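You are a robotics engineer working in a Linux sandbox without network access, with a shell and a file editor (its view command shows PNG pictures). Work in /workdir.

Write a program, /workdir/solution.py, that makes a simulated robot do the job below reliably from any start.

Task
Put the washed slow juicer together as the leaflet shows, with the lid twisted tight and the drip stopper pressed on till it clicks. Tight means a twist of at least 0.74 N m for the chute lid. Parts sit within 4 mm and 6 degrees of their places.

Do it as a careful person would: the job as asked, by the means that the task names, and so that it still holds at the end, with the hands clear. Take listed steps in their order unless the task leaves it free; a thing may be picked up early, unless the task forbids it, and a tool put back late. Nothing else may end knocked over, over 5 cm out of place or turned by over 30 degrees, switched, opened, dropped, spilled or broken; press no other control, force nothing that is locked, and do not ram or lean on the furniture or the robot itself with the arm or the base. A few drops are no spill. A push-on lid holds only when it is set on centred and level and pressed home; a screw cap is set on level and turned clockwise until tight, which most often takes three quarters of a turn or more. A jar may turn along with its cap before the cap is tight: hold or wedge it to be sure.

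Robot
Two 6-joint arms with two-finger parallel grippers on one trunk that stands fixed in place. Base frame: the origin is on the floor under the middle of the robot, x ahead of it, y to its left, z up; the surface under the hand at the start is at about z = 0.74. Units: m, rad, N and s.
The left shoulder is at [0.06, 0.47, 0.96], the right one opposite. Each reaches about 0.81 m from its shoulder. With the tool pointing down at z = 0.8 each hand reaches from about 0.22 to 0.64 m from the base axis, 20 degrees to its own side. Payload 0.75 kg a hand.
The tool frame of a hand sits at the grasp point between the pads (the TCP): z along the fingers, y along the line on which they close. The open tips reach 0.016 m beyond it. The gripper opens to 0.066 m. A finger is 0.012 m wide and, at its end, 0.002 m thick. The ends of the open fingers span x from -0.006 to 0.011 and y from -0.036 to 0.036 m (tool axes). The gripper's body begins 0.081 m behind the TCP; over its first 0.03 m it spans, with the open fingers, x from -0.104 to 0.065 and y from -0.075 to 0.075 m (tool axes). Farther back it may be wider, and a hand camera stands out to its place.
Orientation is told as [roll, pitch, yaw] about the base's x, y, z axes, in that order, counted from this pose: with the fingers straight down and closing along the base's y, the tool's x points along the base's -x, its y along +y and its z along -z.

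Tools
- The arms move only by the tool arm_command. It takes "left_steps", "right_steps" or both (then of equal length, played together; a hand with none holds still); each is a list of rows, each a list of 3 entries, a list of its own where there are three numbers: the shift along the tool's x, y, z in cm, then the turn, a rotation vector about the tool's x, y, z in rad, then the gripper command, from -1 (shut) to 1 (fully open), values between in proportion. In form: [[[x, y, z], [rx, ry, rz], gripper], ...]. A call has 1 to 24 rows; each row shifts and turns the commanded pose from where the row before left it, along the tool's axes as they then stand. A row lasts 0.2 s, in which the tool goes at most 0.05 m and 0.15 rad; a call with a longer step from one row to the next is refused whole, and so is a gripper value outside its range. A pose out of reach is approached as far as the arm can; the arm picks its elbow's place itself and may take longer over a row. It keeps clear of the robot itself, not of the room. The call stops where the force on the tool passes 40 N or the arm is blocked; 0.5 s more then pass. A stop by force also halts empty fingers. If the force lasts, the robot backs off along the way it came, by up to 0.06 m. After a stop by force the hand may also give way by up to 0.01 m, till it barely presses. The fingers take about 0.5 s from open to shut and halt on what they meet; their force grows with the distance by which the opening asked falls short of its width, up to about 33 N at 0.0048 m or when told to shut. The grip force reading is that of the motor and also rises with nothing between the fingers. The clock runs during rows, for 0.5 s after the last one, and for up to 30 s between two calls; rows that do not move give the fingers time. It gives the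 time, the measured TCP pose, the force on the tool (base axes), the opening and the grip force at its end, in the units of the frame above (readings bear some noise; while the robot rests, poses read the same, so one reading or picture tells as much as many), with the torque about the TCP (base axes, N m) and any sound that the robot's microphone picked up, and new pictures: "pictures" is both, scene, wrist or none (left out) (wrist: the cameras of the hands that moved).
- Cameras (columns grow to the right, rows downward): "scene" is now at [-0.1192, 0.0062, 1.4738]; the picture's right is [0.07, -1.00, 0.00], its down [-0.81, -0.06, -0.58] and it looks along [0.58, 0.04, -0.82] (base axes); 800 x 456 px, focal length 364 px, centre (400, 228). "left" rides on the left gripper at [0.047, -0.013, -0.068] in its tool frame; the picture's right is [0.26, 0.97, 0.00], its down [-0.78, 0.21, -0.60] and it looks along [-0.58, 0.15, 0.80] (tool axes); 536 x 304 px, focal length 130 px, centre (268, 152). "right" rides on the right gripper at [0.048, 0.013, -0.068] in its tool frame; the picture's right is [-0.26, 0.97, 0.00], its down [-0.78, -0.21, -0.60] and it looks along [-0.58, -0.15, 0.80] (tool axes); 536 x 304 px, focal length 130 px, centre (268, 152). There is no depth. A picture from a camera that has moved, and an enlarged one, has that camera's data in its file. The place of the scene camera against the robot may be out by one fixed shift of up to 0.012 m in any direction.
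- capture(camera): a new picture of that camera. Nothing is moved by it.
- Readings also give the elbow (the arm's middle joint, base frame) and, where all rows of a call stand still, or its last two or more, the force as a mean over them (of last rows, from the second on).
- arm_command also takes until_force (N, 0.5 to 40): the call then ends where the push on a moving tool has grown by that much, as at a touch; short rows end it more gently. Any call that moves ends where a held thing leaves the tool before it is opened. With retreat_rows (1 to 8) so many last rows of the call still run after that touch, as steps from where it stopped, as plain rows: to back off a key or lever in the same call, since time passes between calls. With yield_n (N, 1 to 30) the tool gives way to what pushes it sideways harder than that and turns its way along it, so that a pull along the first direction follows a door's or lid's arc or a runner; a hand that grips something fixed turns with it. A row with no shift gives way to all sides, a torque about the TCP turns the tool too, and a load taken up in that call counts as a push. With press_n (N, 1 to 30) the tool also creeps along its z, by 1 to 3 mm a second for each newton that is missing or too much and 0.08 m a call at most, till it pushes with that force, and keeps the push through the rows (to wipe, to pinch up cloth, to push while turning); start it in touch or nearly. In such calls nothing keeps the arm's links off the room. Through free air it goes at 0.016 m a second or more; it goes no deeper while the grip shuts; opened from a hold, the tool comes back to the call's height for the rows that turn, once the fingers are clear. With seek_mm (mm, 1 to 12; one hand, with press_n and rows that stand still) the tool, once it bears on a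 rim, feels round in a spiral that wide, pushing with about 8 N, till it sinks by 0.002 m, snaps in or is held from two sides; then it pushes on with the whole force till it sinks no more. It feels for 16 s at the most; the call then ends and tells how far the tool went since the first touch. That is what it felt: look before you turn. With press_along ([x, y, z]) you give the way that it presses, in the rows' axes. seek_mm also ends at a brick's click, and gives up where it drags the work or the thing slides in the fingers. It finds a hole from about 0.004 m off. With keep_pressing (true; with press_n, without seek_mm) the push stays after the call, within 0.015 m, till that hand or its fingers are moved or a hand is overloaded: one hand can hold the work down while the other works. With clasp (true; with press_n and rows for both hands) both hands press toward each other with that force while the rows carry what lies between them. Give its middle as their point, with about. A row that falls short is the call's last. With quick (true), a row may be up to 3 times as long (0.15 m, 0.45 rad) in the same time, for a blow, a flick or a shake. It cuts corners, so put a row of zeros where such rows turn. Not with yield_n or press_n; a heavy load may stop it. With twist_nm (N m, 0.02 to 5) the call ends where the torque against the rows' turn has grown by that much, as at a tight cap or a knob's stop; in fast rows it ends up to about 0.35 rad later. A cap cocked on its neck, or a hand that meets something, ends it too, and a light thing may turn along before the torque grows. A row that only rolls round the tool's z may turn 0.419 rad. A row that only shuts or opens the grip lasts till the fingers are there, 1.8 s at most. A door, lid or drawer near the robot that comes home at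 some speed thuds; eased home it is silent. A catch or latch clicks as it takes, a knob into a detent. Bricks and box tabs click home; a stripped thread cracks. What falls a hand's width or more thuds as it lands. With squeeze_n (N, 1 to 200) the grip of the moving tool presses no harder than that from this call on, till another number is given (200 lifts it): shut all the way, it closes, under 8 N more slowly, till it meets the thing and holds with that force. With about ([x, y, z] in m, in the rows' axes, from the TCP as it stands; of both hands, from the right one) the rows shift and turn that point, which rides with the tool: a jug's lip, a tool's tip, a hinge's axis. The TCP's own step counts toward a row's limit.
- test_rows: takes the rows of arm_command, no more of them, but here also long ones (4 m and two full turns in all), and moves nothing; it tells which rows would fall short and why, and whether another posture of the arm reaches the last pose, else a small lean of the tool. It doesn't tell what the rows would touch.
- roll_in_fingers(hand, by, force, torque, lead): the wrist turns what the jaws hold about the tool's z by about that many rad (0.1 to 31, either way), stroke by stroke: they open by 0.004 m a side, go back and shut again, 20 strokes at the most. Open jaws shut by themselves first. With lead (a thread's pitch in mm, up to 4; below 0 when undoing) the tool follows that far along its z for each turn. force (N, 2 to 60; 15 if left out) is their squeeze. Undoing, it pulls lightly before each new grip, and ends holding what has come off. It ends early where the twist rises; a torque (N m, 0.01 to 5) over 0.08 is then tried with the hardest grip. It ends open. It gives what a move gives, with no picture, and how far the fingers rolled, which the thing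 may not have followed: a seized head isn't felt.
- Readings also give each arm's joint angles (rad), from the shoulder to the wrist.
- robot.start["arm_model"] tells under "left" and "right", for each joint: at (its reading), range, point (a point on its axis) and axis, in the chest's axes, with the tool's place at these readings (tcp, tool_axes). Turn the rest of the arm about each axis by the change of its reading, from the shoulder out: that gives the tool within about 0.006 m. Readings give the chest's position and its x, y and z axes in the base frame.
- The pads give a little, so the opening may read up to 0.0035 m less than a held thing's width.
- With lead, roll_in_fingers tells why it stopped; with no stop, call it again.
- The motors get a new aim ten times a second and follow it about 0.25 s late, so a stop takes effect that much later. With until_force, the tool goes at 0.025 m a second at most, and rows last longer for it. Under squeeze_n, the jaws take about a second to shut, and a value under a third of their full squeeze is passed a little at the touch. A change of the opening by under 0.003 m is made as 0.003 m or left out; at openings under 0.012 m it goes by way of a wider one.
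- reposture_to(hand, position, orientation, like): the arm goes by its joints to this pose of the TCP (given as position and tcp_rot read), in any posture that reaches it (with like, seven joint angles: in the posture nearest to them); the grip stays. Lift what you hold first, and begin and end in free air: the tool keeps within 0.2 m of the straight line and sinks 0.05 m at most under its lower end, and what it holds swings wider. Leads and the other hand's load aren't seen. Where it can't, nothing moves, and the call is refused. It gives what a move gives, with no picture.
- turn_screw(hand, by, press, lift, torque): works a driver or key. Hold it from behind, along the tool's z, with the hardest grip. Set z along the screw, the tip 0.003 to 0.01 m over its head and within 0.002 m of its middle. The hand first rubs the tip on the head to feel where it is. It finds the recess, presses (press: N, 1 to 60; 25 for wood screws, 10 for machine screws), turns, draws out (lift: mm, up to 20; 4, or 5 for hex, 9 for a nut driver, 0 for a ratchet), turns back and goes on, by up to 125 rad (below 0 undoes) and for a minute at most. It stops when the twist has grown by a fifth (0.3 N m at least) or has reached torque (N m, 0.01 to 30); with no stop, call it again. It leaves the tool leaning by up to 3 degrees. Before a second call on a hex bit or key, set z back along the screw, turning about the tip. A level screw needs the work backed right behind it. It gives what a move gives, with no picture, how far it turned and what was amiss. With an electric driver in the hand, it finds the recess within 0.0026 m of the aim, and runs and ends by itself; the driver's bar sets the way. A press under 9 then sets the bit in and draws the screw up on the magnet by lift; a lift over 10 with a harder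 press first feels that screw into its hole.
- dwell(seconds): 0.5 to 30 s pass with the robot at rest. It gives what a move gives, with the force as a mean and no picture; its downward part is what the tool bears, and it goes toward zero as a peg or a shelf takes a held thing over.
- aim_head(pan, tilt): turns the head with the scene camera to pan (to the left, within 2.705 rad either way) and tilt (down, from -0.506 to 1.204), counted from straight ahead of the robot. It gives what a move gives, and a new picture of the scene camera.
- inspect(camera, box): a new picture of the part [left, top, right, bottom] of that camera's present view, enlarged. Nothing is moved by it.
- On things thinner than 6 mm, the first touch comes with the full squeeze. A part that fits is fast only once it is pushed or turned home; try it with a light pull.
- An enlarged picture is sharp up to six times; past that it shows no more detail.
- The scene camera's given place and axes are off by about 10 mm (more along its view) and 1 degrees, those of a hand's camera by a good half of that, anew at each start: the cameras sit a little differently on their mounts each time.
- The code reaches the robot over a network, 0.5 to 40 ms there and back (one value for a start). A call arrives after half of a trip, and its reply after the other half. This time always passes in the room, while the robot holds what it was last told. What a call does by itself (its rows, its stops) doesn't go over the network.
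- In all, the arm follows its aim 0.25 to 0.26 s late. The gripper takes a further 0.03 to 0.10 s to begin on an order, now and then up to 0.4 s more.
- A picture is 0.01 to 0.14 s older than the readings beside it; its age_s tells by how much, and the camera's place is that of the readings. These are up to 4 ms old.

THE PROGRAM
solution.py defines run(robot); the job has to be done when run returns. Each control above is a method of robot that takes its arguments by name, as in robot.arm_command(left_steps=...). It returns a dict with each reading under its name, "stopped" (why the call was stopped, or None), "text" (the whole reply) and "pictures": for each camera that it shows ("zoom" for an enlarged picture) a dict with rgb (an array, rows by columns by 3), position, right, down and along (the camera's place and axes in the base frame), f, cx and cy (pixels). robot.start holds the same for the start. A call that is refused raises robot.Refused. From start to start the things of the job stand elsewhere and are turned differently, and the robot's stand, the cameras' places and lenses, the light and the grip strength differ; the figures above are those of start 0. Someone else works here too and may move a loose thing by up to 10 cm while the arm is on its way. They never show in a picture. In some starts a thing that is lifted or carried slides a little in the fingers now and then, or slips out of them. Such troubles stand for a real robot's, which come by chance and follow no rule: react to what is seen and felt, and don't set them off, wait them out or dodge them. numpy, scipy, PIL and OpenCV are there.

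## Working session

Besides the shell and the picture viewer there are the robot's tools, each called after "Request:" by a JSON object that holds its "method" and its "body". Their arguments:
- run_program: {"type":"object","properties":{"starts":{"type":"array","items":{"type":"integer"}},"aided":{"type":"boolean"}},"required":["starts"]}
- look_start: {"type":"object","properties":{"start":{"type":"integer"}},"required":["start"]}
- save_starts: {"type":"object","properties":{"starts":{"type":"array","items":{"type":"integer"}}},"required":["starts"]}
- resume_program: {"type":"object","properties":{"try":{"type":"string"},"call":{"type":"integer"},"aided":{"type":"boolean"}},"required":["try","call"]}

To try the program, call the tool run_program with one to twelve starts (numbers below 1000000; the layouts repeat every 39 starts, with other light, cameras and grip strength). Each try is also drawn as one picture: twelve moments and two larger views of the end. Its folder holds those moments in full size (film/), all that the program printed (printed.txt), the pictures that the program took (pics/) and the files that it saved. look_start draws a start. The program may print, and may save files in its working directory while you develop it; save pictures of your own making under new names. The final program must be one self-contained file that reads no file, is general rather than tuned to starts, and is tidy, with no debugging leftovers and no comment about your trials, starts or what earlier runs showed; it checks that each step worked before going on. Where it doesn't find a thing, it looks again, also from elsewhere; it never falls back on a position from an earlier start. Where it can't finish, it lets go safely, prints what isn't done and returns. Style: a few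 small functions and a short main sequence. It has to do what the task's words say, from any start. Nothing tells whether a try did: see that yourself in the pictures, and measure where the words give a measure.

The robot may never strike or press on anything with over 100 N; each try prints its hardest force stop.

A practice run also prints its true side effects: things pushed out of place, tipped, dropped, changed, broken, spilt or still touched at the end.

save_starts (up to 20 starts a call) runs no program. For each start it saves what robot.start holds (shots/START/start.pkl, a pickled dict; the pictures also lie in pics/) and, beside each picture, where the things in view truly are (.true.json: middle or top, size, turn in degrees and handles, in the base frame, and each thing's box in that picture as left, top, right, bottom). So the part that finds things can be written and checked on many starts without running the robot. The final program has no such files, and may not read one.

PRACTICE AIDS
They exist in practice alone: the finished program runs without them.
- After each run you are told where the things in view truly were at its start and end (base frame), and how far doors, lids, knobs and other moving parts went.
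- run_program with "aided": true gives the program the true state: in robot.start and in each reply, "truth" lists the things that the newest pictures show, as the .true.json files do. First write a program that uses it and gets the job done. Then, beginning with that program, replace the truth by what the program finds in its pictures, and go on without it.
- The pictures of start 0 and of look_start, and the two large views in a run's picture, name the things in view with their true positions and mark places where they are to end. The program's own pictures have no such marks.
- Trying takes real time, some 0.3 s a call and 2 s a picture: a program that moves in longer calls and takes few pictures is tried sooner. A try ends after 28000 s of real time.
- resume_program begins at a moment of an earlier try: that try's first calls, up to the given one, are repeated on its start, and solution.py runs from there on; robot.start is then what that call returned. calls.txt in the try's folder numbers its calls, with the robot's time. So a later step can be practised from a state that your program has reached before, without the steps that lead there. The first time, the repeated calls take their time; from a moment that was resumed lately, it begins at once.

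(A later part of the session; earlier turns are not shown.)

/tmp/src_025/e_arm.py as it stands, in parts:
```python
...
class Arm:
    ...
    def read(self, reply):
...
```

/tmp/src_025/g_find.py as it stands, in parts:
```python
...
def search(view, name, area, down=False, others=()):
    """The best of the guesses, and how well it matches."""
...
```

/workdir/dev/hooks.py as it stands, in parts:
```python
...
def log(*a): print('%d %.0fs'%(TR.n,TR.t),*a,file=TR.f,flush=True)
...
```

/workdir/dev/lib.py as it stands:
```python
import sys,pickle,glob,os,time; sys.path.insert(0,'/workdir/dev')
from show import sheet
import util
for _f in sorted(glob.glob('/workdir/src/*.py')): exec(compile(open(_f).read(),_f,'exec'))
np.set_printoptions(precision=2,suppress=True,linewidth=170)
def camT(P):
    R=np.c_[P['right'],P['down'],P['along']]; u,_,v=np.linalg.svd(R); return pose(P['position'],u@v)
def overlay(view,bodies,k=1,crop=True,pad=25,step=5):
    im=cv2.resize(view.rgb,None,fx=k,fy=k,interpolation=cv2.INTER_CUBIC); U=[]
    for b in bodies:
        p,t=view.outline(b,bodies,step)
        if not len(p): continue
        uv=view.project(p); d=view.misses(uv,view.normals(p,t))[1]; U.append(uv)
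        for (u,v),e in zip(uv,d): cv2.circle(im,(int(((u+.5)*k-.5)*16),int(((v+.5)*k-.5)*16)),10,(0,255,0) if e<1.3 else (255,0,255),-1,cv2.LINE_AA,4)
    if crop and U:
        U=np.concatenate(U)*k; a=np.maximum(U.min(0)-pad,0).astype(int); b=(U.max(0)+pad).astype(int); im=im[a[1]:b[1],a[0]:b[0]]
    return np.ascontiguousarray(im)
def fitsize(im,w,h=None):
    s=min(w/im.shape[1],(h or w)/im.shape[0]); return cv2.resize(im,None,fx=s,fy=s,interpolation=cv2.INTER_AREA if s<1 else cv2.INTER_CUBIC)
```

```bash
cd /workdir; cat src/a_geom.py src/e_arm.py src/j_force.py; grep -n "def loosely" -A22 src/*.py; grep -n "^HELD\|^SLID\|^SEATED\|^CAUGHT\|^ASKEW\|^STANDING\|^FALLEN" src/*.py
```

```text
# ---------------------------------------------------------------- geometry

MM = 1e-3
DEG = np.pi / 180
X, Y, Z = range(3)
UP = np.array([0.0, 0.0, 1.0])
TABLE = 0.74


def turn(vector):
    return cv2.Rodrigues(np.asarray(vector, float))[0]


def turn_vector(R):
    return Rotation.from_matrix(R).as_rotvec()


def spin(axis, angle):
    """Poses turned about x, y or z by one angle or by many."""
    T = np.tile(np.eye(4), np.shape(angle) + (1, 1))
    i, j = (axis + 1) % 3, (axis + 2) % 3
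    T[..., i, i] = T[..., j, j] = np.cos(angle)
    T[..., j, i], T[..., i, j] = np.sin(angle), -np.sin(angle)
    return T


def pose(p=(0, 0, 0), R=np.eye(3)):
    T = np.eye(4)
    T[:3, :3], T[:3, 3] = R, p
    return T


def inv(T):
    return pose(-T[:3, :3].T @ T[:3, 3], T[:3, :3].T)


def apply(T, points):
    return np.asarray(points) @ T[:3, :3].T + T[:3, 3]


def twist(d):
    return pose(d[:3], turn(d[3:]))


def untwist(T):
    return np.r_[T[:3, 3], turn_vector(T[:3, :3])]


def shifted(T, by):
    return pose(by) @ T


def unit(v):
    return v / (np.linalg.norm(v, axis=-1, keepdims=True) + 1e-12)


def wrap(a):
    return (a + np.pi) % (2 * np.pi) - np.pi


def yaw_of(T):
    return math.atan2(T[1, 0] - T[0, 1], T[0, 0] + T[1, 1])


def lean_of(T):
    return math.acos(np.clip(T[2, 2], -1, 1))


def between(A, B, share):
    return pose(A[:3, 3] + share * (B - A)[:3, 3], A[:3, :3] @ turn(share * untwist(inv(A) @ B)[3:]))


def spread(mm, degrees):
    """The covariance of a pose, from its spreads along and about the three axes."""
    return np.diag(np.r_[np.ones(3) * mm * MM, np.ones(3) * degrees * DEG] ** 2 + 1e-14)


class Frame:
    """A pose relative to a parent frame; it may carry a shape."""

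    def __init__(self, local=np.eye(4), parent=None, shape=(), name=""):
        self.local, self.parent, self.shape, self.name = local.copy(), parent, shape, name

    @property
    def T(self):
        return self.parent.T @ self.local if self.parent else self.local

    @property
    def p(self):
        return self.T[:3, 3]

    def chain(self):
        return [self] + (self.parent.chain() if self.parent else [])

    def attach(self, parent):
        self.local, self.parent = (inv(parent.T) @ self.T if parent else self.T), parent
# ---------------------------------------------------------------- the arms

ELBOW, FOREARM, HAND = np.array([0.05955, 0, 0.3]), 0.3, 0.1998
REACH = 0.597  # of the wrist from the shoulder
LOWEST = np.array([-2.9, -1.7, 0.1, -2.95, 0.25, -2.95])  # joint angles that plans keep within
HIGHEST = np.array([2.9, 1.17, 2.75, 2.95, 2.1, 2.95])
SLACK = np.array([5.2, 11, 7.5, 1.5, 1.5, 3.5]) * 1e-3  # how far friction holds each joint behind its aim
MISREAD = np.r_[np.array([1, 0.8, 1.2, 1.6, 2.2, 2.2]) * DEG, 0.01, 0.01, 0.004]  # joints, then the shoulder's place
WANDER = np.array([0.15, 0.25, 0.3, 0.5, 0.5, 0.5]) * DEG  # the share of it that changes with the posture
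STIFFNESS = np.array([170, 210, 205, 30, 82, 18])  # of the joints, in N m a radian
DOWN = np.diag([-1.0, 1, -1, 1])
OPEN = 66 * MM


class Trouble(Exception):
    """A step did not go as planned."""


class Stopped(Trouble):
    """The robot ended a move early."""


class Arm:
    """One arm. Its joints read a little wrong; by how much is learnt from what the cameras see."""

    def __init__(self, robot, name, side):
        self.robot, self.name, self.side = robot, name, side
        self.shoulder = np.array([0.06, 0.47 * side, 0.96])
        self.error = np.zeros(15)
        self.doubt = np.diag(np.r_[WANDER, MISREAD] ** 2)
        self.upper, self.fore = (Frame(shape=shape) for shape in LINK_SHAPES)
        self.hand = Frame(shape=hand_shape(side))
        self.fingers = [Frame(parent=self.hand, shape=finger_shape(s)) for s in (1, -1)]
        self.bodies = [self.upper, self.fore, self.hand, *self.fingers]
        self.lead, self.opening, self.q, self.held, self.hold = np.zeros(6), OPEN, None, None, None
        self.heard = ""
        self.read(robot.start)
        self.camera = Frame(inv(self.reading) @ camera_pose(robot.start["pictures"][name]), self.hand)

    def links(self, q, error=None):
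        """Poses of upper arm, forearm and tool at these joint readings."""
        error = self.error if error is None else error
        q = np.moveaxis(q + error[:6] + error[6:12], -1, 0)
        upper = pose(self.shoulder + error[12:]) @ spin(Z, q[0]) @ spin(Y, q[1])
        fore = upper @ pose(ELBOW) @ spin(Y, q[2])
        return upper, fore, fore @ pose(FOREARM * UP) @ spin(Z, q[3]) @ spin(Y, q[4]) @ spin(Z, q[5]) @ pose(HAND * UP)

    def wrist(self, T):
        return T[..., :3, 3] - HAND * T[..., :3, 2] - self.shoulder - self.error[12:]

    def joints(self, T, error=None):
        """Joint readings that put the tool at these poses, or as near as it gets."""
        error = self.error if error is None else error
        x, y, z = np.moveaxis(self.wrist(T) + self.error[12:] - error[12:], -1, 0)
        upper, crook = np.linalg.norm(ELBOW), math.atan2(ELBOW[0], ELBOW[2])
        bend = np.arccos(np.clip((x * x + y * y + z * z - upper ** 2 - FOREARM ** 2) / (2 * upper * FOREARM), -1, 1))
        pitch = np.arctan2(np.hypot(x, y), z) - np.arctan2(FOREARM * np.sin(bend), upper + FOREARM * np.cos(bend))
        M = spin(Y, -pitch - bend) @ spin(Z, -np.arctan2(y, x)) @ T
        q = [np.arctan2(y, x), pitch - crook, bend + crook, np.arctan2(M[..., 1, 2], M[..., 0, 2]),
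             np.arccos(np.clip(M[..., 2, 2], -1, 1)), np.arctan2(M[..., 2, 1], -M[..., 2, 0])]
        return np.stack(q, -1) - error[:6] - error[6:12]

    def strain(self, T):
        """How awkward these tool poses are; infinite where the arm cannot take them."""
        q, spare = self.joints(T), REACH - np.linalg.norm(self.wrist(T), axis=-1)
        margin = np.minimum(q - LOWEST, HIGHEST - q).min(-1)
        cost = 3 * np.maximum(1 - spare / 0.02, 0) ** 2 + 3 * np.maximum(1 - margin / 0.25, 0) ** 2
        return np.where((spare > 0) & (margin > 0), cost + 0.15 * (q[..., [3, 5]] ** 2).sum(-1), np.inf)

    def read(self, reply):
        rotation = Rotation.from_euler("xyz", reply[self.name + "_tcp_rot"]).as_matrix()
        self.reading = pose(reply[self.name + "_position"], rotation) @ DOWN
        self.width, self.reply = reply[self.name + "_grip_width"], reply
        self.heard += reply["text"].partition("heard:")[2]
        q = self.joints(self.reading, np.zeros(15))
        keep = 1 if self.q is None else math.exp(-np.linalg.norm(q - self.q) / 1.5)
        fade = np.r_[np.full(6, keep), np.ones(9)]
        self.q, self.error = q, self.error * fade
        self.doubt = self.doubt * np.outer(fade, fade) + np.diag(np.r_[(1 - keep ** 2) * WANDER ** 2, np.zeros(9)])
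        self.pose_bodies()

    def pose_bodies(self):
        self.upper.local, self.fore.local, self.hand.local = self.links(self.q)
        for finger, side in zip(self.fingers, (1, -1)):
            finger.local = pose((0, side * self.width / 2, 0))

    def sensitivity(self):
        """How the tool's pose, in its own axes, depends on each of the errors."""
        back = inv(self.links(self.q)[2])
        return np.array([untwist(back @ self.links(self.q, self.error + d)[2]) for d in np.eye(15) * 1e-4]).T * 1e4

    def hand_doubt(self):
        H = self.sensitivity()
        return H @ self.doubt @ H.T + spread(0.4, 0.15)

    def learn(self, doubt_left):
        """The hand's frame has been fitted to pictures: take that into the errors."""
        H, before = self.sensitivity(), self.hand_doubt()
        seen = self.hand.local
        gain = self.doubt @ H.T @ np.linalg.inv(before)
        self.error = self.error + gain @ untwist(inv(self.links(self.q)[2]) @ seen)
        self.doubt = self.doubt - gain @ (before - doubt_left) @ gain.T
        self.error[:6] += wrap(self.joints(seen) - self.q)
        self.pose_bodies()

    def command(self, aims, **options):
        """Send the rows that lead from each aim (joint readings) to the next."""
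        grip = float(np.clip(2 * self.opening / OPEN - 1, -1, 1))
        poses, rows = self.links(np.array(aims), np.zeros(15))[2], []
        for A, B in zip(poses, poses[1:]):
            count = 1 + int((np.linalg.norm(untwist(inv(A) @ B).reshape(2, 3), axis=1) / [0.049, 0.148]).max())
            for k in range(count):
                step = untwist(inv(between(A, B, k / count)) @ between(A, B, (k + 1) / count)).round(7)
                rows.append([(100 * step[:3]).tolist(), step[3:].tolist(), grip])
        for first in range(0, len(rows), 24):
            self.read(self.robot.arm_command(**{self.name + "_steps": rows[first:first + 24]}, **options))
            if self.reply["stopped"]:
                self.lead = np.zeros(6)
                raise Stopped(f"the {self.name} arm was stopped: {self.reply['stopped']}")
        self.lead = aims[-1] - self.q
        if "out of reach" in self.reply["text"]:
            self.lead = self.lead.clip(-SLACK, SLACK)

    def relax(self):
        self.command([self.q + self.lead, self.q])

    def set_opening(self, opening, **options):
        self.opening = opening
        self.command([self.q + self.lead] * 3, **options)

    def give(self, q):
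        """How far beyond these readings the joints are aimed for each newton that the fingertips push down."""
        tips = (self.links(q[..., None, :] + 1e-4 * np.eye(7, 6))[2] @ [0.004, 0, 0.016, 1])[..., 2]
        return (tips[..., 6:] - tips[..., :6]) * 1e4 / STIFFNESS

    def bear_down(self, q, newtons):
        aim = q + newtons * self.give(q)
        self.command([*np.linspace(self.q + self.lead, aim, 6), aim])

    def follow(self, way, pace=1.0, touching=False, push=0, **options):
        """Move through joint readings, each aim leading its joint by what friction holds it back."""
        way = np.concatenate([[self.q], *(np.linspace(a, b, 2 + int(np.abs(b - a).max() / 0.03))[1:]
                                          for a, b in zip([self.q, *way], way))])
        poses = self.links(way)[2]
        moves = np.array([untwist(inv(A) @ B) for A, B in zip(poses, poses[1:])]).reshape(-1, 2, 3)
        effort = np.c_[np.linalg.norm(moves, axis=2) / [0.042, 0.13], np.abs(np.diff(way, axis=0)) / 0.2].max(1)
        effort = np.r_[0, np.cumsum(effort / pace + 1e-9)]
        calls = math.ceil(effort[-1] / 21)
        count = math.ceil(effort[-1] / calls + min(effort[-1], 2))
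        speed = np.minimum(3, np.minimum(np.arange(count, 0, -1), np.arange(count) + 1))
        for call in range(calls):
            marks = (call + np.r_[0, np.cumsum(speed)] / speed.sum()) * effort[-1] / calls
            stops = np.array([np.interp(marks, effort, joint) for joint in way.T]).T
            leads = SLACK * np.clip(np.diff(stops, axis=0) / 2e-4, -1, 1)
            self.command([self.q + self.lead, *(stops[1:] + leads + push * self.give(stops[1:]))], **options)
            if not touching:
                expected = np.where(np.abs(leads[-1]) == SLACK, leads[-1], self.lead.clip(-SLACK, SLACK))
                self.lead += (expected - self.lead) * min(0.3 + 0.05 * effort[-1] * pace, 0.8)
        if not touching and self.miss(poses[-1]) > 0.025:
            self.relax()
            raise Trouble(f"something holds the {self.name} arm back")

    def weights(self):
        """What counts in a miss of the tool: the foot of a held part, and sideways more than up or down."""
        foot = self.held.local[:3, 3] if self.held else np.zeros(3)
        shift = np.diag([1, 1, 0.6]) @ self.hand.T[:3, :3] @ np.c_[np.eye(3), np.cross(np.eye(3), foot).T]
        return np.r_[shift, 0.04 * np.eye(6)[3:]]

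    def miss(self, target):
        return np.linalg.norm(self.weights() @ untwist(inv(self.hand.T) @ target))

    def trim(self, target, within, tries=4, **options):
        """Correct a small miss. The big joints move in jerks, so they are used only where it pays."""
        for _ in range(tries):
            if self.miss(target) < within:
                break
            J, d = self.weights() @ self.sensitivity()[:, :6], self.weights() @ untwist(inv(self.hand.T) @ target)
            choices = []
            for big in itertools.product((0, 1), repeat=3):
                used = J * [*big, 1, 1, 1]
                step = np.linalg.solve(used.T @ used + 0.012 ** 2 * np.eye(6), used.T @ d)
                step /= max(1, np.abs(step).max() / 0.08)
                choices.append((np.sum((J @ step - d) ** 2) + sum(big) * 0.8 * MM ** 2, step))
            self.follow([self.q + min(choices, key=lambda choice: choice[0])[1]], 0.5, **options)
        return self.miss(target) < within

    def glide(self, *targets, pace=0.5, **options):
        """Move the tool in straight lines through poses."""
        way = self.joints(np.array([between(A, B, share) for A, B in zip((self.hand.T, *targets), targets)
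                                    for share in np.linspace(0, 1, 5)[1:]]))
        if np.abs(np.diff([self.q, *way], axis=0)).max() > 0.6:
            raise Trouble(f"the {self.name} arm has no straight way there")
        self.follow(way, pace, **options)
# ---------------------------------------------------------------- pressing and twisting

TIGHT = 0.82  # N m; the call that turns the lid runs on a little beyond it
STROKE = np.arange(24, -25, -6) * DEG


def press_stopper(scene):
    """Push straight down on the stopper, harder and harder, until it clicks. The drum gives a little under it."""
    stopper = scene.parts["stopper"]
    plan = plan_touch(scene.rooms(stopper), FINGERTIPS, apply(stopper.T, 16 * MM * UP))
    arm = plan.arm
    arm.opening = 0
    over = reach_for(scene, plan, stopper, halted(plan.take[0], 6), 0.04)
    arm.glide(halted(over, -6), pace=0.2, touching=True)
    arm.heard = ""
    for newtons in (12, 17, 22, 28, 34):
        arm.bear_down(arm.joints(halted(over, -10)), newtons)
        if clicked := "snap" in arm.heard or "click" in arm.heard:
            break
    arm.bear_down(arm.joints(halted(over, -6)), 0)
    arm.glide(over, backed_off(over, arm.hold, 0.045), pace=0.3)
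    arm.hold = None
    if not scene.look(arm, stopper, [SEATED]):
        scene.lose(stopper)
    if not clicked:
        raise Trouble("the stopper has not clicked")


def hangs(scene, part):
    """Whether a part is the seal, caught on the tip of the shaft."""
    aside, height, _ = misfit(part, scene.seat(part.name))
    return part.name == "seal" and aside < 12 and 4 < height < 45


def tamp_seal(scene):
    """The fingers do not reach a seal that hangs on the shaft. The auger nudges it down, and goes back to the table."""
    part, plan, seat, place = plan_part(scene, locate(scene, "auger"))
    if place is ON_TABLE:
        return move(scene, part, plan, seat, place)
    pick_up(scene, part, plan)
    scene.lose(scene.parts["seal"])
    lower(scene, plan._replace(drop=max(plan.drop, 11)), seat, place)
    plan.arm.glide(aim(plan, seat, *place.halts[0]), pace=0.3)
    put_aside(scene, plan.arm)


def turn_lid(arm, lid, stroke):
    """One clockwise stroke. The fingertips bear on the lid, as the pads alone would slip. Says whether it is tight."""
    q = arm.joints(stroke[0])
    arm.opening = 56 * MM
    arm.bear_down(q, 7)
    grasp(arm, lid)
    arm.bear_down(q, 22)
    try:
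        arm.glide(*stroke[1:], pace=0.45, touching=True, push=22, twist_nm=TIGHT)
    except Stopped:
        if "twist" not in arm.reply["stopped"] and "torque" not in arm.reply["stopped"]:
            raise
    tight = bool(arm.reply["stopped"])
    arm.relax()
    arm.set_opening(OPEN)
    return tight


def twist_lid(scene):
    """Turn the lid, stroke by stroke, until two strokes in a row meet its full resistance."""
    lid = scene.parts["lid"]
    plan = plan_touch(scene.rooms(lid), CHUTE_FOOT, lid.p, STROKE)
    arm, stroke, tight = plan.arm, shifted(plan.take, -lid.p), 0
    arm.opening = OPEN
    reach_for(scene, plan, lid, halted(plan.take[0], 4), 0.08)
    for _ in range(14):
        tight = tight + 1 if turn_lid(arm, lid, shifted(stroke, lid.p)) else 0
        if tight == 2:
            return let_go(arm, 0.08)
        over = halted(shifted(stroke, lid.p), 4)
        arm.glide(*over[np.abs(arm.joints(over) - arm.q).sum(1).argmin()::-1], pace=0.8)
        if not scene.look(arm, lid, [SEATED]) or not is_seated(scene, lid):
            raise Trouble("the lid does not sit level")
        arm.trim(halted(shifted(stroke[0], lid.p), 4), 1.2 * MM)
    raise Trouble("the lid does not get tight")
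src/g_find.py:24:def loosely(part, mm, degrees):
src/g_find.py-25-    """A covariance for a part's pose."""
src/g_find.py-26-    heading = degrees[2] if part.name in KEYED else 0
src/g_find.py-27-    return spread(np.array(mm), np.array([*degrees[:2], heading]))
src/g_find.py-28-
src/g_find.py-29-
src/g_find.py-30-def grid(low, high, step):
src/g_find.py-31-    x, y = (np.linspace(a, b, 2 * math.ceil((b - a) / step) + 1)[1::2] for a, b in zip(low, high))
src/g_find.py-32-    return np.array(box(x, y, [0]))
src/g_find.py-33-
src/g_find.py-34-
src/g_find.py-35-def fallen(name):
src/g_find.py-36-    """The poses in which a part can lie on the table, other than upright."""
src/g_find.py-37-    profile = np.concatenate([piece.rz for piece in SHAPES[name] if isinstance(piece, Lathe) and not piece.at.any()])
src/g_find.py-38-    hull = ConvexHull(np.r_[profile, profile * [-1, 1]])
src/g_find.py-39-    for ends, (r, z, height) in zip(hull.points[hull.simplices], hull.equations):
src/g_find.py-40-        if r > -1e-6 and z > -0.99 and np.linalg.norm(ends[0] - ends[1]) > 0.3 * np.ptp(profile[:, 1]):
src/g_find.py-41-            rest = pose(-height * UP) @ spin(Y, math.acos(-z))
src/g_find.py-42-            yield from spin(Z, np.arange(0, 360, 15 if z < 0.99 else 360) * DEG) @ rest
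src/g_find.py-43-
src/g_find.py-44-
src/g_find.py-45-def tints(view, name, points):
src/g_find.py-46-    """How the colours seen at these points differ from a part's own, as logarithms."""
src/g_find.py:6:STANDING, FALLEN, ASKEW = ((3, 3, 0), (0, 0, 3)), ((5, 5, 5), (9, 9, 3)), ((9, 9, 9), (12, 12, 9))
src/g_find.py:7:HELD, SLID = ((0.7,) * 3, (1.5,) * 3), ((5,) * 3, (10,) * 3)
src/g_find.py:8:SEATED, CAUGHT = ((2, 2, 3), (2, 2, 2)), ((2, 2, 3), (8, 8, 2))
```

```bash
cd /workdir; cat src/c_vision.py; cat dev/main_log.py; cat dev/build.py
```

```text
# ---------------------------------------------------------------- fitting shapes to pictures

BINS = 12  # edge directions told apart
TRUST = 0.5  # weight of one edge point, since neighbours err together


class View:
    """A picture, the frame of its camera, and for each pixel and direction the nearest edge."""

    def __init__(self, picture, camera, blockers=(), columns=(0, None)):
        self.rgb, self.f = picture["rgb"][:, slice(*columns)].copy(), picture["f"]
        self.centre = np.array([picture["cx"] - columns[0], picture["cy"]]) - 0.5
        self.size = np.array(self.rgb.shape[1::-1])
        self.camera, self.blockers = camera, list(blockers)
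        self.find_edges()

    def find_edges(self, within=True):
        image = cv2.GaussianBlur(self.rgb.astype(np.float32), (0, 0), 0.9)
        gx, gy = (cv2.Scharr(image, -1, k, 1 - k, scale=1 / 32) for k in (1, 0))
        xx, yy, xy = (gx * gx).sum(2), (gy * gy).sum(2), (gx * gy).sum(2)
        strength = np.sqrt(np.hypot(xx - yy, 2 * xy) / 3)
        angle = np.arctan2(2 * xy, xx - yy) / 2
        v, u = np.indices(strength.shape, np.float32)
        c, s = np.cos(angle), np.sin(angle)
        ahead, behind = (cv2.remap(strength, u + k * c, v + k * s, cv2.INTER_LINEAR) for k in (1, -1))
        aside = np.minimum(*(cv2.remap(strength, u + k * c, v + k * s, cv2.INTER_LINEAR) for k in (3, -3)))
        gain = 11 / np.sqrt(image.mean(2) + 12)
        crisp = gain * (strength - aside) / max(1.0, 1.8 * np.percentile((gain * strength)[::3, ::3], 40))
        edge = (strength >= ahead) & (strength > behind) & (crisp > 1) & within
        edge[:2], edge[-2:], edge[:, :2], edge[:, -2:] = False, False, False, False
        offset = (ahead - behind) / (2 * (2 * strength - ahead - behind) + 1e-6)
        self.nearest, self.first = np.zeros((BINS,) + edge.shape, np.uint16), np.zeros(BINS, int)
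        found, count = [np.array([[-1e4, -1e4, 0]], np.float32)], 0
        for k in range(BINS):
            mine = edge & (np.abs(wrap(2 * (angle - k * np.pi / BINS))) < 2 * 16 * DEG)
            if mine.any():
                self.nearest[k], self.first[k] = cv2.distanceTransformWithLabels(
                    (~mine).astype(np.uint8), cv2.DIST_L2, 5, labelType=cv2.DIST_LABEL_PIXEL)[1], count
                found.append(np.c_[u[mine] + offset[mine] * c[mine], v[mine] + offset[mine] * s[mine],
                                   np.clip(crisp[mine] / 2.5, 0, 1)])
                count += mine.sum()
        self.found = np.concatenate(found).astype(np.float32)

    def since(self, earlier, blockers):
        """This view with only those edges that lie where it differs from an earlier one."""
        now, then = (cv2.GaussianBlur(view.rgb.astype(np.float32), (0, 0), 2) for view in (self, earlier))
        changed = np.abs(now - then).max(2) > 7 + 0.06 * then.max(2)
        news = copy.copy(self)
        news.blockers = blockers
        news.find_edges(cv2.dilate(changed.astype(np.uint8), np.ones((5, 5))) > 0)
        return news

    def project(self, points):
        x = apply(inv(self.camera.T), points)
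        return self.f * x[..., :2] / np.maximum(x[..., 2:], 1e-3) + self.centre

    def inside(self, uv, margin=3):
        return ((uv > margin) & (uv < self.size - 1 - margin)).all(-1)

    def misses(self, uv, normal):
        """For model points: the way to the nearest like edge along the normal, its distance and strength."""
        k = np.rint(np.arctan2(normal[..., 1], normal[..., 0]) * BINS / np.pi).astype(int) % BINS
        pixel = np.clip(np.rint(uv), 0, self.size - 1).astype(int)
        hit = self.found[self.first[k] + self.nearest[k, pixel[..., 1], pixel[..., 0]]]
        du, dv = hit[..., 0] - uv[..., 0], hit[..., 1] - uv[..., 1]
        across = du * normal[..., 0] + dv * normal[..., 1]
        along = np.maximum(np.abs(dv * normal[..., 0] - du * normal[..., 1]) - 1.5, 0)
        return across, np.hypot(across, along), hit[..., 2]

    def outline(self, body, others=(), step=5.0, alone=False):
        """The visible edge points of a body in the world, with their tangents."""
        T, eye = body.T, self.camera.p
        spacing = step * max(np.linalg.norm(eye - T[:3, 3]), 0.08) / self.f
        pieces = [piece.edges(apply(inv(T), eye), spacing) for piece in body.shape]
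        points, tangents = (np.concatenate([np.zeros((0, 3))] + [p for piece in pieces for p in piece[k]])
                            for k in (0, 1))
        points, tangents = apply(T, points), tangents @ T[:3, :3].T
        keep = self.inside(self.project(points)) & ((points - eye) @ self.camera.T[:3, 2] > 0.02)
        points, tangents = points[keep], tangents[keep]
        for other in [body] if alone else dict.fromkeys([body, *others, *self.blockers]):
            back = inv(other.T)
            for piece in other.shape:
                keep = ~piece.hides(apply(back, eye), apply(back, points))
                points, tangents = points[keep], tangents[keep]
        return points, tangents

    def normals(self, points, tangents):
        t = unit(self.project(points + 1e-4 * tangents) - self.project(points))
        return np.stack([t[..., 1], -t[..., 0]], -1)

    def meets(self, body, **options):
        """For each visible edge point of a body: the distance to the nearest like edge, and its strength."""
        points, tangents = self.outline(body, **options)
        return self.misses(self.project(points), self.normals(points, tangents))[1:]


class Contour:
    """The edge points of some bodies in one view, and how they move with the free frames."""

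    def __init__(self, view, bodies, free):
        uv, normal, motion, self.owner = [], [], [], []
        camera = view.camera.T
        for body in bodies:
            points, tangents = view.outline(body, bodies)
            x = apply(inv(camera), points)
            lens = np.zeros((len(x), 2, 3))
            lens[:, 0, 0] = lens[:, 1, 1] = 1
            lens[:, :, 2] = -x[:, :2] / x[:, 2:]
            lens = lens @ camera[:3, :3].T * (view.f / x[:, 2])[:, None, None]
            columns = []
            for frame in free:
                sign = (frame in body.chain()) - (frame in view.camera.chain())
                axes = sign * frame.T[:3, :3]
                swing = np.cross(axes.T[None], (points - frame.p)[:, None]).transpose(0, 2, 1)
                columns += [lens @ axes, lens @ swing]
            uv.append(view.project(points)), normal.append(view.normals(points, tangents))
            motion.append(np.concatenate(columns, 2))
            self.owner += [body] * len(points)
        self.view, self.uv, self.normal, self.motion = view, *map(np.concatenate, (uv, normal, motion))

    def misses(self, changes, every=1):
        motion = self.motion[::every]
        moved = (changes @ motion.reshape(-1, motion.shape[2]).T).reshape(len(changes), -1, 2)
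        return self.view.misses(self.uv[::every] + moved, self.normal[::every])


def agreement(distance, strength, scale):
    return strength / (1 + (distance / scale) ** 2) ** 2


def descend(contours, changes, prior, offset, scales):
    """Robust Gauss-Newton steps from many starting points at once. Returns the best end and its information."""
    rows = np.concatenate([np.einsum("ni,nik->nk", c.normal, c.motion) for c in contours])
    for scale in scales:
        across, distance, strength = (np.concatenate(v, 1) for v in zip(*(c.misses(changes) for c in contours)))
        weight = agreement(distance, strength, scale)
        weighted = rows.T[None] * (TRUST * weight / scale ** 2)[:, None]
        information = weighted @ rows + prior
        pull = (weighted @ across[..., None])[..., 0] - (changes + offset) @ prior
        changes = changes + np.linalg.solve(information, pull[..., None])[..., 0]
    score = weight.sum(1) - 1.5 * (((changes + offset) @ prior) * (changes + offset)).sum(1)
    return changes[score.argmax()], information[score.argmax()]


def fit(sights, free, search=True):
    """Move the free frames (frame: covariance along its axes) until the bodies match the pictures.
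    sights lists (view, bodies). Returns the share of each body's edges that was found, and the covariance left."""
    covariance = block_diag(*free.values())
    prior = np.linalg.inv(covariance)
    before = {frame: frame.local for frame in free}
    for scales in ([8, 6, 4, 4, 3, 2, 2, 1.5], [3, 2, 2, 1.5, 1.5], [1.5, 1.2, 1.2])[0 if search else 1:]:
        contours = [c for c in (Contour(view, bodies, free) for view, bodies in sights if bodies) if len(c.uv)]
        count = sum(len(c.uv) for c in contours)
        if count < 12:
            return collections.defaultdict(float), covariance
        offset = np.concatenate([untwist(inv(before[frame]) @ frame.local) for frame in free])
        changes = np.zeros((1, len(prior)))
        if scales[0] > 3:
            tries = RANDOM.normal(size=(3000, len(prior))) @ np.linalg.cholesky(covariance).T
            tries *= RANDOM.uniform(0.3, 1.4, (len(tries), 1))
            score = np.concatenate([sum(agreement(*c.misses(some, 1 + count // 250)[1:], 8).sum(1) for c in contours)
                                    for some in np.split(tries, 10)])
            changes = np.r_[changes, tries[np.argsort(-score)[:30]]]
        best, information = descend(contours, changes, prior, offset, scales)
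        for frame, change in zip(free, best.reshape(-1, 6)):
            frame.local = frame.local @ twist(change)
    found = collections.defaultdict(list)
    for c in contours:
        for body, near in zip(c.owner, c.misses(best[None])[1][0] < 1.3):
            found[body].append(near)
    shares = {body: sum(near) / max(len(near), 20) for body, near in found.items()}
    return collections.defaultdict(float, shares), np.linalg.inv(information)


def camera_pose(picture):
    u, _, v = np.linalg.svd(np.c_[picture["right"], picture["down"], picture["along"]])
    return pose(picture["position"], u @ v)
_run,_fit_part,_survey,_cal,_Scene=run,fit_part,survey,Scene.calibrate_head,Scene
def fit_part(scene,name):
    if TODO and name not in TODO or name in SKIP: return
    save_state(scene,name); _fit_part(scene,name); log('DONE',name,misfit(scene.parts[name],scene.seat(name)),'| true',tr(name))
def cal(scene):
    global QUIET
    log('found',list(scene.parts)); h=scene.head.local; _cal(scene); QUIET=False; log('head',untwist(inv(h)@scene.head.local)/([MM]*3+[DEG]*3))
    for p in scene.parts.values(): log(est(p),'| true',tr(p.name))
Scene.calibrate_head=cal
SKIP=[]
def run(robot):
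    global TR,QUIET,Scene,survey
    TR=robot=Traced(robot); QUIET=not RESUME
    try:
        if RESUME:
            path=find_state(robot,RESUME); scene=load_state(robot,path); Scene=lambda r:scene; survey=lambda s:None
            SKIP.extend(list(PLACES)[:list(PLACES).index(RESUME)])
        _run(robot)
        if robot.start.get('truth'): robot.inspect(camera='scene',box=[250,80,560,257]); log('END',' | '.join(n+' '+str(tr(n)) for n in SHAPES))
        log('cpu %.0f'%time.process_time())
    except Exception:
        log(traceback.format_exc()); print(traceback.format_exc()[-600:])
import sys,glob
# build.py [main-file [resume-state [parts,...]]]
a=sys.argv[1:]
s='\n\n'.join(open(f).read().rstrip('\n')+'\n' for f in sorted(glob.glob('/workdir/src/*.py')))
if a:
    s+='\n\n'+open('/workdir/dev/hooks.py').read()+'\nRESUME=%r\nTODO=%r\n'%(a[1] if len(a)>1 and a[1]!='-' else None,a[2].split(',') if len(a)>2 else None)+open('/workdir/dev/%s.py'%a[0]).read()
open('/workdir/solution.py','w').write(s); compile(s,'s','exec')
```

```bash
cd /workdir; ls runs | tail -40; cat dev/hooks.py; cat dev/stats.py; cat dev/nearplan.py
```

```text
021_start10
021_start12
021_start13
021_start15
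021_start17
021_start18
021_start3
021_start6
021_start8
022_start39
022_start42
022_start45
022_start47
022_start49
022_start51
022_start52
022_start54
022_start56
022_start57
023_start40
023_start41
023_start43
023_start44
023_start46
023_start48
023_start50
023_start53
023_start55
023_start58
024_start11
025_start50
025_start78
025_start81
025_start84
025_start86
025_start88
025_start89
025_start90
025_start93
025_start95
# ---------------------------------------------------------------- development only
import os, pickle, sys, time, traceback
np.set_printoptions(precision=1, suppress=True, linewidth=200)
NAMES={'juicer motor base':'base','juice beaker':'beaker','pulp pot':'pot','froth sieve':'sieve','juicer drum':'drum','shaft seal':'seal','wiper cage':'cage','strainer basket':'basket','juicer auger':'auger','fruit hopper':'hopper','fruit pusher':'pusher','drip stopper':'stopper','chute lid':'lid'}
OFF=dict(drum=(-.002,.0112,0),base=(0,.024,0))
class Traced:
    def __init__(s,robot):
        s.robot=robot; s.start=robot.start; s.Refused=robot.Refused; s.n=0; s.truth={}; s.t=0; s.cost=collections.Counter(); s.cnt=collections.Counter(); s.note(robot.start); s.f=open('log.txt','w'); s.raw=open('raw.txt','w')
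    def note(s,r):
        s.t=r.get('time',s.t)
        for t in r.get('truth',[]):
            if t['name'] in NAMES: s.truth[NAMES[t['name']]]=t
    def __getattr__(s,k):
        def call(**a):
            t0=time.time(); r=getattr(s.robot,k)(**a); s.cost[k+a.get('camera','')]+=time.time()-t0; s.cnt[k+a.get('camera','')]+=1; s.n+=1; s.note(r); s.last=r
            print(s.n,k,{x:(y if 'steps' not in x else len(y)) for x,y in a.items()},'\n',r['text'],file=s.raw,flush=True)
            extra=[l for l in r['text'].split('\n') if l and not l.startswith(('time','left','right','chest','head pan','stops so far'))]
            if k!='inspect' and extra: log('   !',k,' | '.join(extra)[:300])
            return r
        return call
def log(*a): print('%d %.0fs'%(TR.n,TR.t),*a,file=TR.f,flush=True)
def tr(name):
    t=TR.truth.get(name); return t and '%.0f %.0f z%.0f..%.0f t%s y%.0f'%(*np.array(t['centre'][:2])*1e3,*(np.array(t['foot_top_z'])-.74)*1e3,t['tilt'],t['yaw'])
def est(p):
    return '%s %.1f %.1f z%.1f t%.1f y%.0f'%(p.name,*apply(p.T,np.r_[0,0,hull_of(p.name).middle[2]]-OFF.get(p.name,(0,0,0)))[:2]*1e3,(p.p[2]-.74)*1e3,lean_of(p.T)/DEG,yaw_of(p.T)/DEG)
def overlay(view,bodies):
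    im=view.rgb.copy()
    for b in bodies:
        p,t=view.outline(b,bodies,7)
        if not len(p): continue
        uv=view.project(p); d=view.misses(uv,view.normals(p,t))[1]
        for (u,v),e in zip(uv,d): cv2.circle(im,(int(u*16),int(v*16)),14,(0,255,0) if e<1.3 else (255,0,255),-1,cv2.LINE_AA,4)
    return im
_fit=fit
def fit(sights,free,search=True):
    before={f:f.local for f in free}; t0=time.process_time(); shares,doubt=_fit(sights,free,search)
    if len(sights)<=3 and not QUIET and sights[0][0].size[0]<1000 and search:
        log('  fit',' '.join('%s:%.2f'%(b.name[:4] or 'f',v) for b,v in shares.items()),'|',' '.join('%s %s'%(f.name or 'hand',untwist(inv(before[f])@f.local)/([MM]*3+[DEG]*3)) for f in free),'%.1fs'%(time.process_time()-t0))
        if len(sights)==2: log('     per view',[['%s %d %.2f'%(f.name,len(d),np.mean(d<1.3)) for d in [v.meets(f)[0]] if len(d)] for v,b in sights for f in free if f.name])
        ims=[overlay(v,b) for v,b in sights]; H=max(i.shape[0] for i in ims)
        im=np.hstack([cv2.resize(i,(i.shape[1]*H//i.shape[0],H)) for i in ims]); cv2.imwrite('fit%03d.jpg'%TR.n,im[...,::-1],[1,85])
        for f in free:
            if f.name and TR.truth: log('     ',est(f),'| true',tr(f.name))
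    return shares,doubt
QUIET=False
def _wrap(name):
    f=getattr(Arm,name)
    def g(self,*a,**k):
        n=TR.n; target=a[-1] if name=='glide' else a[0]
        try: return f(self,*a,**k)
        finally:
          d=target[:3,3]-self.hand.p
          if TR.n>n: log('  '+name,self.name[0],'x%d'%(TR.n-n),'miss',d*1e3,'%.1fdeg'%(np.linalg.norm(untwist(inv(self.hand.T)@target)[3:])/DEG),'F',np.array(self.reply[self.name+'_contact_force']),'Mz',self.reply[self.name+'_moment'][2],'w%.1f'%(self.width*1e3))
    setattr(Arm,name,g)
_wrap('glide'); _wrap('trim')
_plan=plan_move
def plan_move(rooms,name,*a):
    t0=time.process_time(); p=_plan(rooms,name,*a)
    log('PLAN',name,p and '%s lean %.0f flip %d pinch %d cost %.1f drop %.0f'%(p.arm.name,180-lean_of(p.hold.pose)/DEG,p.hold.pose[2,0]>0,p.hold.grip.radius>0,p.cost,p.drop),'%.1fs'%(time.process_time()-t0)); return p
def save_state(scene,tag):
    S=dict(n=TR.n,head=scene.head.local,lens={k:dict(v,rgb=np.broadcast_to(np.uint8(0),v['rgb'].shape[:2]+(0,))) for k,v in scene.lenses.items()},truth=TR.truth,parts={k:p.T for k,p in scene.parts.items()},parents={k:p.parent.name for k,p in scene.parts.items() if p.parent},
      arms=[{k:getattr(a,k) for k in('error','doubt','lead','opening','q')}|dict(cam=a.camera.local) for a in scene.arms])
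def load_state(robot,path):
    S=pickle.load(open(path,'rb')); robot.start=dict(robot.start,pictures=S['lens']); scene=Scene(robot); scene.head.local=S['head']; TR.truth={**S['truth'],**TR.truth}
    scene.parts={k:Frame(T,shape=SHAPES[k],name=k) for k,T in S['parts'].items()}
    for k,v in S.get('parents',{}).items(): scene.parts[k].attach(scene.parts[v])
    for a,d in zip(scene.arms,S['arms']):
        a.camera.local=d.pop('cam'); vars(a).update(d); a.pose_bodies()
    TR.n=S['n']; return scene
def true_pose(n):
    t=TR.truth[n]; return pose(np.r_[t['centre'][:2],.74])@spin(Z,t['yaw']*DEG)@pose(OFF.get(n,(0,0,0)))
def find_state(robot,tag=None):
    import glob
    q=np.r_[[Arm(types_ns(robot),n,k).q for n,k in(('left',1),('right',-1))]]
    best=min((np.abs(np.array([a['q'] for a in pickle.load(open(f,'rb'))['arms']])-q).max()-1e-9*int(f.split('/')[3][:3]),f) for f in glob.glob('/workdir/runs/*/state_%s.pkl'%(tag or '*')))
    log('state',best); return best[1]
def types_ns(robot):
    import types,pickle
    st=dict(robot.start); st['pictures']=pickle.load(open('/workdir/shots/0/start.pkl','rb'))['pictures']; return types.SimpleNamespace(start=st)

def _trace(owner,name,show=lambda a,r:''):
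    f=globals()[name] if owner is None else getattr(owner,name)
    def g(*a,**k):
        t0=time.process_time()
        try: r=f(*a,**k)
        except Exception as e:
            if not getattr(e,'logged',0): e.logged=1; log('TROUBLE in',name,type(e).__name__,e)
            raise
        log('-',name,show(a,r),'%.1fs'%(time.process_time()-t0)); return r
    globals().__setitem__(name,g) if owner is None else setattr(owner,name,g)
_trace(None,'trace',lambda a,r:'%s %s | true %s'%(a[1],['%.2f '%likeness(a[0],p,2)+est(p) for p in r],tr(a[1])))
_trace(Scene,'choose',lambda a,r:est(r))
_trace(Scene,'confirm',lambda a,r:'%s %s'%(r,est(a[1])))
_trace(Scene,'find',lambda a,r:'%s %s %s | true %s'%(a[2],r,r and est(a[0].parts[a[2]]),tr(a[2])))
_mount=Scene.calibrate_mount
def _m(self,arm,views):
    global QUIET
    QUIET=True; g=arm.camera.local; _mount(self,arm,views); cv2.imwrite('mount_%s.jpg'%arm.name,np.hstack([overlay(v,arm.fingers) for v in views])[...,::-1]); QUIET=False; log('mount',arm.name,untwist(inv(g)@arm.camera.local)/([MM]*3+[DEG]*3))
Scene.calibrate_mount=_m
_trace(Scene,'lose',lambda a,r:a[1].name)
_trace(None,'plan_touch',lambda a,r:'%s lean %.0f cost %.1f'%(r.arm.name,180-lean_of(r.hold.pose)/DEG,r.cost))
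_trace(None,'line_up',lambda a,r:'%s %s misfit %s'%(a[1].arm.held.name,a[3:],misfit(a[1].arm.held,a[2])))
_trace(None,'grasp',lambda a,r:'w%.1f g%s'%(a[0].width*1e3,a[0].reply[a[0].name+'_grip_force']))
_trace(None,'take_stock',lambda a,r:'%s misfit %s | true %s | base %s true %s'%(a[1],misfit(a[0].parts[a[1]],a[0].seat(a[1])),tr(a[1]),est(a[0].parts['base']),tr('base')))
_trace(None,'turn_lid',lambda a,r:str(r))
for _n in 'pick_up set_down put_aside press_stopper tamp_seal twist_lid look_around clear_hands plan_part'.split(): _trace(None,_n)
def _travel(self,arm,target,f=Scene.travel):
    f(self,arm,target); log('  travel',arm.name[0],'miss %.0f'%(arm.miss(target)*1e3))
Scene.travel=_travel
def _bear(self,q,n,f=Arm.bear_down):
    f(self,q,n); log('  bear',n,'F',np.array(self.reply[self.name+'_contact_force']),'M',self.reply[self.name+'_moment'],'dz %.1f'%(1e3*(self.hand.p[2]-self.links(q)[2][2,3])))
Arm.bear_down=_bear
import glob,re,numpy as np,collections,sys
N=collections.Counter(); W=collections.defaultdict(list); S=collections.defaultdict(list)
for f in sorted(glob.glob('runs/%s_start*/log.txt'%sys.argv[1])):
    L=open(f).read().split('\n'); step=''; sd=False; lastfit=None; plan=None
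    for i,l in enumerate(L):
        if 'STATE' in l: step=l.split()[3]
        if ' PLAN ' in l and 'None' not in l: plan=l
        if '- set_down' in l:
            sd=True; N[step]+=1
            g=[k for k in range(i,max(0,i-30),-1) if 'glide' in L[k]]
            if g:
                fl=[x for x in L[max(0,g[0]-8):g[0]] if ' fit ' in x]
                m=fl and re.search(r'\] %s \[(.*?)\]'%step,fl[-1])
                if m: v=np.array(m.group(1).split(),float); S[step].append(np.hypot(*v[:2]))
        m=re.search(r'- grasp w([\d.]+)',l)
        if m and plan: W[plan.split()[3]+plan.split('pinch')[1][:2]].append(float(m.group(1)))
        m=re.search(r'take_stock (\w+) misfit \[(.*?)\]',l)
        if m and sd:
            sd=False; v=np.array(m.group(2).split(),float)
            if not (np.abs(v)<[4.5,4,5]).all() and v[0]<40: print(f[5:-8],m.group(1),v,l.split('|')[1],plan and plan.split('PLAN')[1])
print(dict(N))
for k,v in sorted(W.items()): print(k,'w',np.percentile(v,[0,5,50,95,100]).round(1),'slide',np.percentile(S[k[:-2]] or [0],[50,90,97,100]).round(1))
from lib import *
import types
def load(run,name):
    S=pickle.load(open(f'/workdir/runs/{run}/state_{name}.pkl','rb')); st=pickle.load(open('/workdir/shots/0/start.pkl','rb'))
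    scene=Scene(types.SimpleNamespace(start=st)); scene.parts={k:Frame(T,shape=SHAPES[k],name=k) for k,T in S['parts'].items()}
    for k,v in S.get('parents',{}).items(): scene.parts[k].attach(scene.parts[v])
    for a,d in zip(scene.arms,S['arms']):
        a.camera.local=d.pop('cam'); vars(a).update(d); a.pose_bodies()
    return scene,S
def tell(scene,part):
    t0=time.process_time(); keep={p:p.local for p in scene.parts.values()}; r=''
    try:
        for _ in range(4):
            o,p,seat,place=plan_part(scene,part); r+='%s>%s-%s%.0ff%d '%(o.name[:4],'seat' if place is not ON_TABLE else 'table',p.arm.name[0],180-lean_of(p.hold.pose)/DEG,p.hold.pose[2,0]>0)
            o.local=seat
            if place is not ON_TABLE: break
    except Trouble: r+='NONE'
    for p,l in keep.items(): p.local=l
    return '%s(%.0fs)'%(r,time.process_time()-t0)
if __name__=='__main__':
  name=sys.argv[1]
  for run in ('023_start50',):
    scene,S=load(run,name); off=apply(scene.parts['basket'].T,(0,0,0))[:2]-S['truth']['basket']['centre'][:2]
    part=scene.parts.setdefault(name,Frame(shape=SHAPES[name],name=name)); print(run,off*1e3)
    for y in (.231,.144):
        out=[]
        for x in (.195,.205,.225):
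            part.local=pose(np.r_[np.array([x,y])+off,TABLE]); out.append(tell(scene,part))
        print(y,out,flush=True)
```

```bash
cd /workdir; python3 - <<'E'
import glob,re
for f in sorted(glob.glob('runs/02[0-5]_start*/log.txt')):
    L=open(f).read().split('\n'); out=[]
    on=False
    for l in L:
        if 'STATE seal' in l: on=True
        if 'STATE cage' in l: on=False
        if not on: continue
        if 'PLAN seal' in l and 'None' not in l: out.append(' '.join(l.split()[4:7]+l.split()[-3:-1]))
        m=re.search(r'take_stock seal misfit \[(.*?)\]',l)
        if m and out: out.append('['+' '.join(m.group(1).split())+']')
        if 'TROUBLE' in l: out.append('T:'+l.split('TROUBLE in')[1][:50])
    print(f[5:-8],' '.join(out))
E
```

```text
020_start1 left lean 28 drop 39 [0.8 0.4 0.2]
020_start11 left lean 8 drop 0 left lean 28 drop 39 [206.2 -126.4 0.5] left lean 28 drop 39 [0.2 0.7 0.3]
020_start14 right lean 20 drop 31 [0.5 0.1 0.5]
020_start16 left lean 38 drop 49 [1.4 21.9 17.9] [0.4 0.8 0.3]
020_start19 left lean 38 drop 48 [1.5 -0.3 0.4]
020_start2 left lean 20 drop 30 [1.3 0.1 0.5]
020_start4 left lean 26 drop 37 [1.4 -0.5 0.9]
020_start5 left lean 6 drop 11 [0.2 0.3 0.3]
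020_start7 
020_start9 left lean 26 drop 37 [0.2 0.5 0.3]
021_start0 
021_start10 
021_start12 
021_start13 
021_start15 
021_start17 
021_start18 
021_start3 
021_start6 
021_start8 
022_start39 left lean 18 drop 28 [0.3 0.3 0.3]
022_start42 left lean 14 drop 23 [203.3 -125.5 0.] left lean 14 drop 23 [1.4 0.6 0.1]
022_start45 right lean 24 drop 34 [0.1 22. 18.] [394. -110.5 90.8] T: plan_part Trouble no grasp takes the seal to its  [394. -110.5 90.8] T: plan_part Trouble no grasp takes the seal to its  [394. -110.5 90.8] T: plan_part Trouble no grasp takes the seal to its 
022_start47 left lean 22 drop 32 [0.6 -0. 0.5]
022_start49 left lean 30 drop 42 [2.2 22.5 22.6] [465.1 -109.8 83.1] T: plan_part Trouble no grasp takes the seal to its  [465.1 -109.8 83.1] T: plan_part Trouble no grasp takes the seal to its  [465.2 -109.8 83.1] T: plan_part Trouble no grasp takes the seal to its 
022_start51 right lean 22 drop 32 [0.8 1.1 0.4]
022_start52 left lean 12 drop 20 [290.5 -110.4 90.] left lean 46 drop 55 T: pick_up Trouble the seal is not where it was [140.9 -112.3 83.2] left lean 120 drop 0 T: pick_up Trouble the seal is not where it was [260.7 -110.6 89.4] left lean 90 drop 0 T: pick_up Trouble the seal is not where it was
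022_start54 left lean 12 drop 20 [224.6 -125.5 0.] left lean 12 drop 20 [0.7 -0.2 0.3]
022_start56 right lean 12 drop 20 [530. -110.5 90.4] right lean 110 drop 0 [218.9 -111.7 89.5] right lean 60 drop 0 [219.3 -110.9 90.3] right lean 60 drop 0 [219.2 -110.8 90.5] right lean 60 drop 0 [218.9 -110.9 90.7] right lean 60 drop 0 [218.2 -110.9 90.8] right lean 60 drop 0 [218.3 -110.8 90.6] right lean 60 drop 0 [218.3 -110.9 90.7] right lean 60 drop 0 [219.2 -110.7 90.8] right lean 60 drop 0
022_start57 left lean 16 drop 26 [0.3 0.8 0.2]
023_start40 left lean 30 drop 41 [0.3 0.6 0.2]
023_start41 left lean 20 drop 30 [1.2 24.3 26.] [0.5 0.9 0.2]
023_start43 left lean 26 drop 37 [1.9 24.4 36.7] [0.7 0.5 0.4]
023_start44 left lean 6 drop 12 [0.6 0.4 0.6]
023_start46 left lean 14 drop 23 [0.7 0.3 0.1]
023_start48 left lean 28 drop 39 [1.1 -0.3 0.6]
023_start50 left lean 28 drop 39 T: pick_up Trouble the seal is not where it was [397.4 -125.5 0.] left lean 36 drop 46 T: pick_up Trouble something holds the left arm back T: clear_hands Trouble something holds the left arm  [397.5 -125.5 0.] left lean 36 drop 46 T: pick_up Trouble something holds the left arm back T: clear_hands Trouble something holds the left arm 
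023_start53 right lean 20 drop 30 [0.4 -0.4 0.3]
023_start55 left lean 38 drop 48 [1.3 0.2 0.4]
023_start58 left lean 38 drop 48 [0.3 0. 0.3]
025_start50 left lean 30 drop 41 [1.4 23.9 26.9] [0.9 0.5 0.2]
025_start78 left lean 20 drop 29 [0.3 -0. 0.3]
025_start81 left lean 12 drop 21 [0.5 -0.3 0.5]
025_start84 right lean 26 drop 37 [0.2 0.1 0.2]
025_start86 left lean 22 drop 33 [0.2 0.7 0.2]
025_start88 left lean 30 drop 41 [1.2 22.4 18.9] [0.4 0.9 0.3]
025_start89 left lean 34 drop 45 [1.1 24. 27.8] T: pick_up Trouble the auger is not where it was [1.2 24. 27.8] [0.7 0.7 0.3]
025_start90 right lean 20 drop 30 [0.7 -0.1 0.5]
025_start93 left lean 12 drop 20 [0.2 -0.1 0.3]
025_start95 right lean 14 drop 22 T: set_down Trouble the seal does not go down onto i [214.4 -124.1 0.4] right lean 14 drop 21 [1.7 -0.4 0.5]
```

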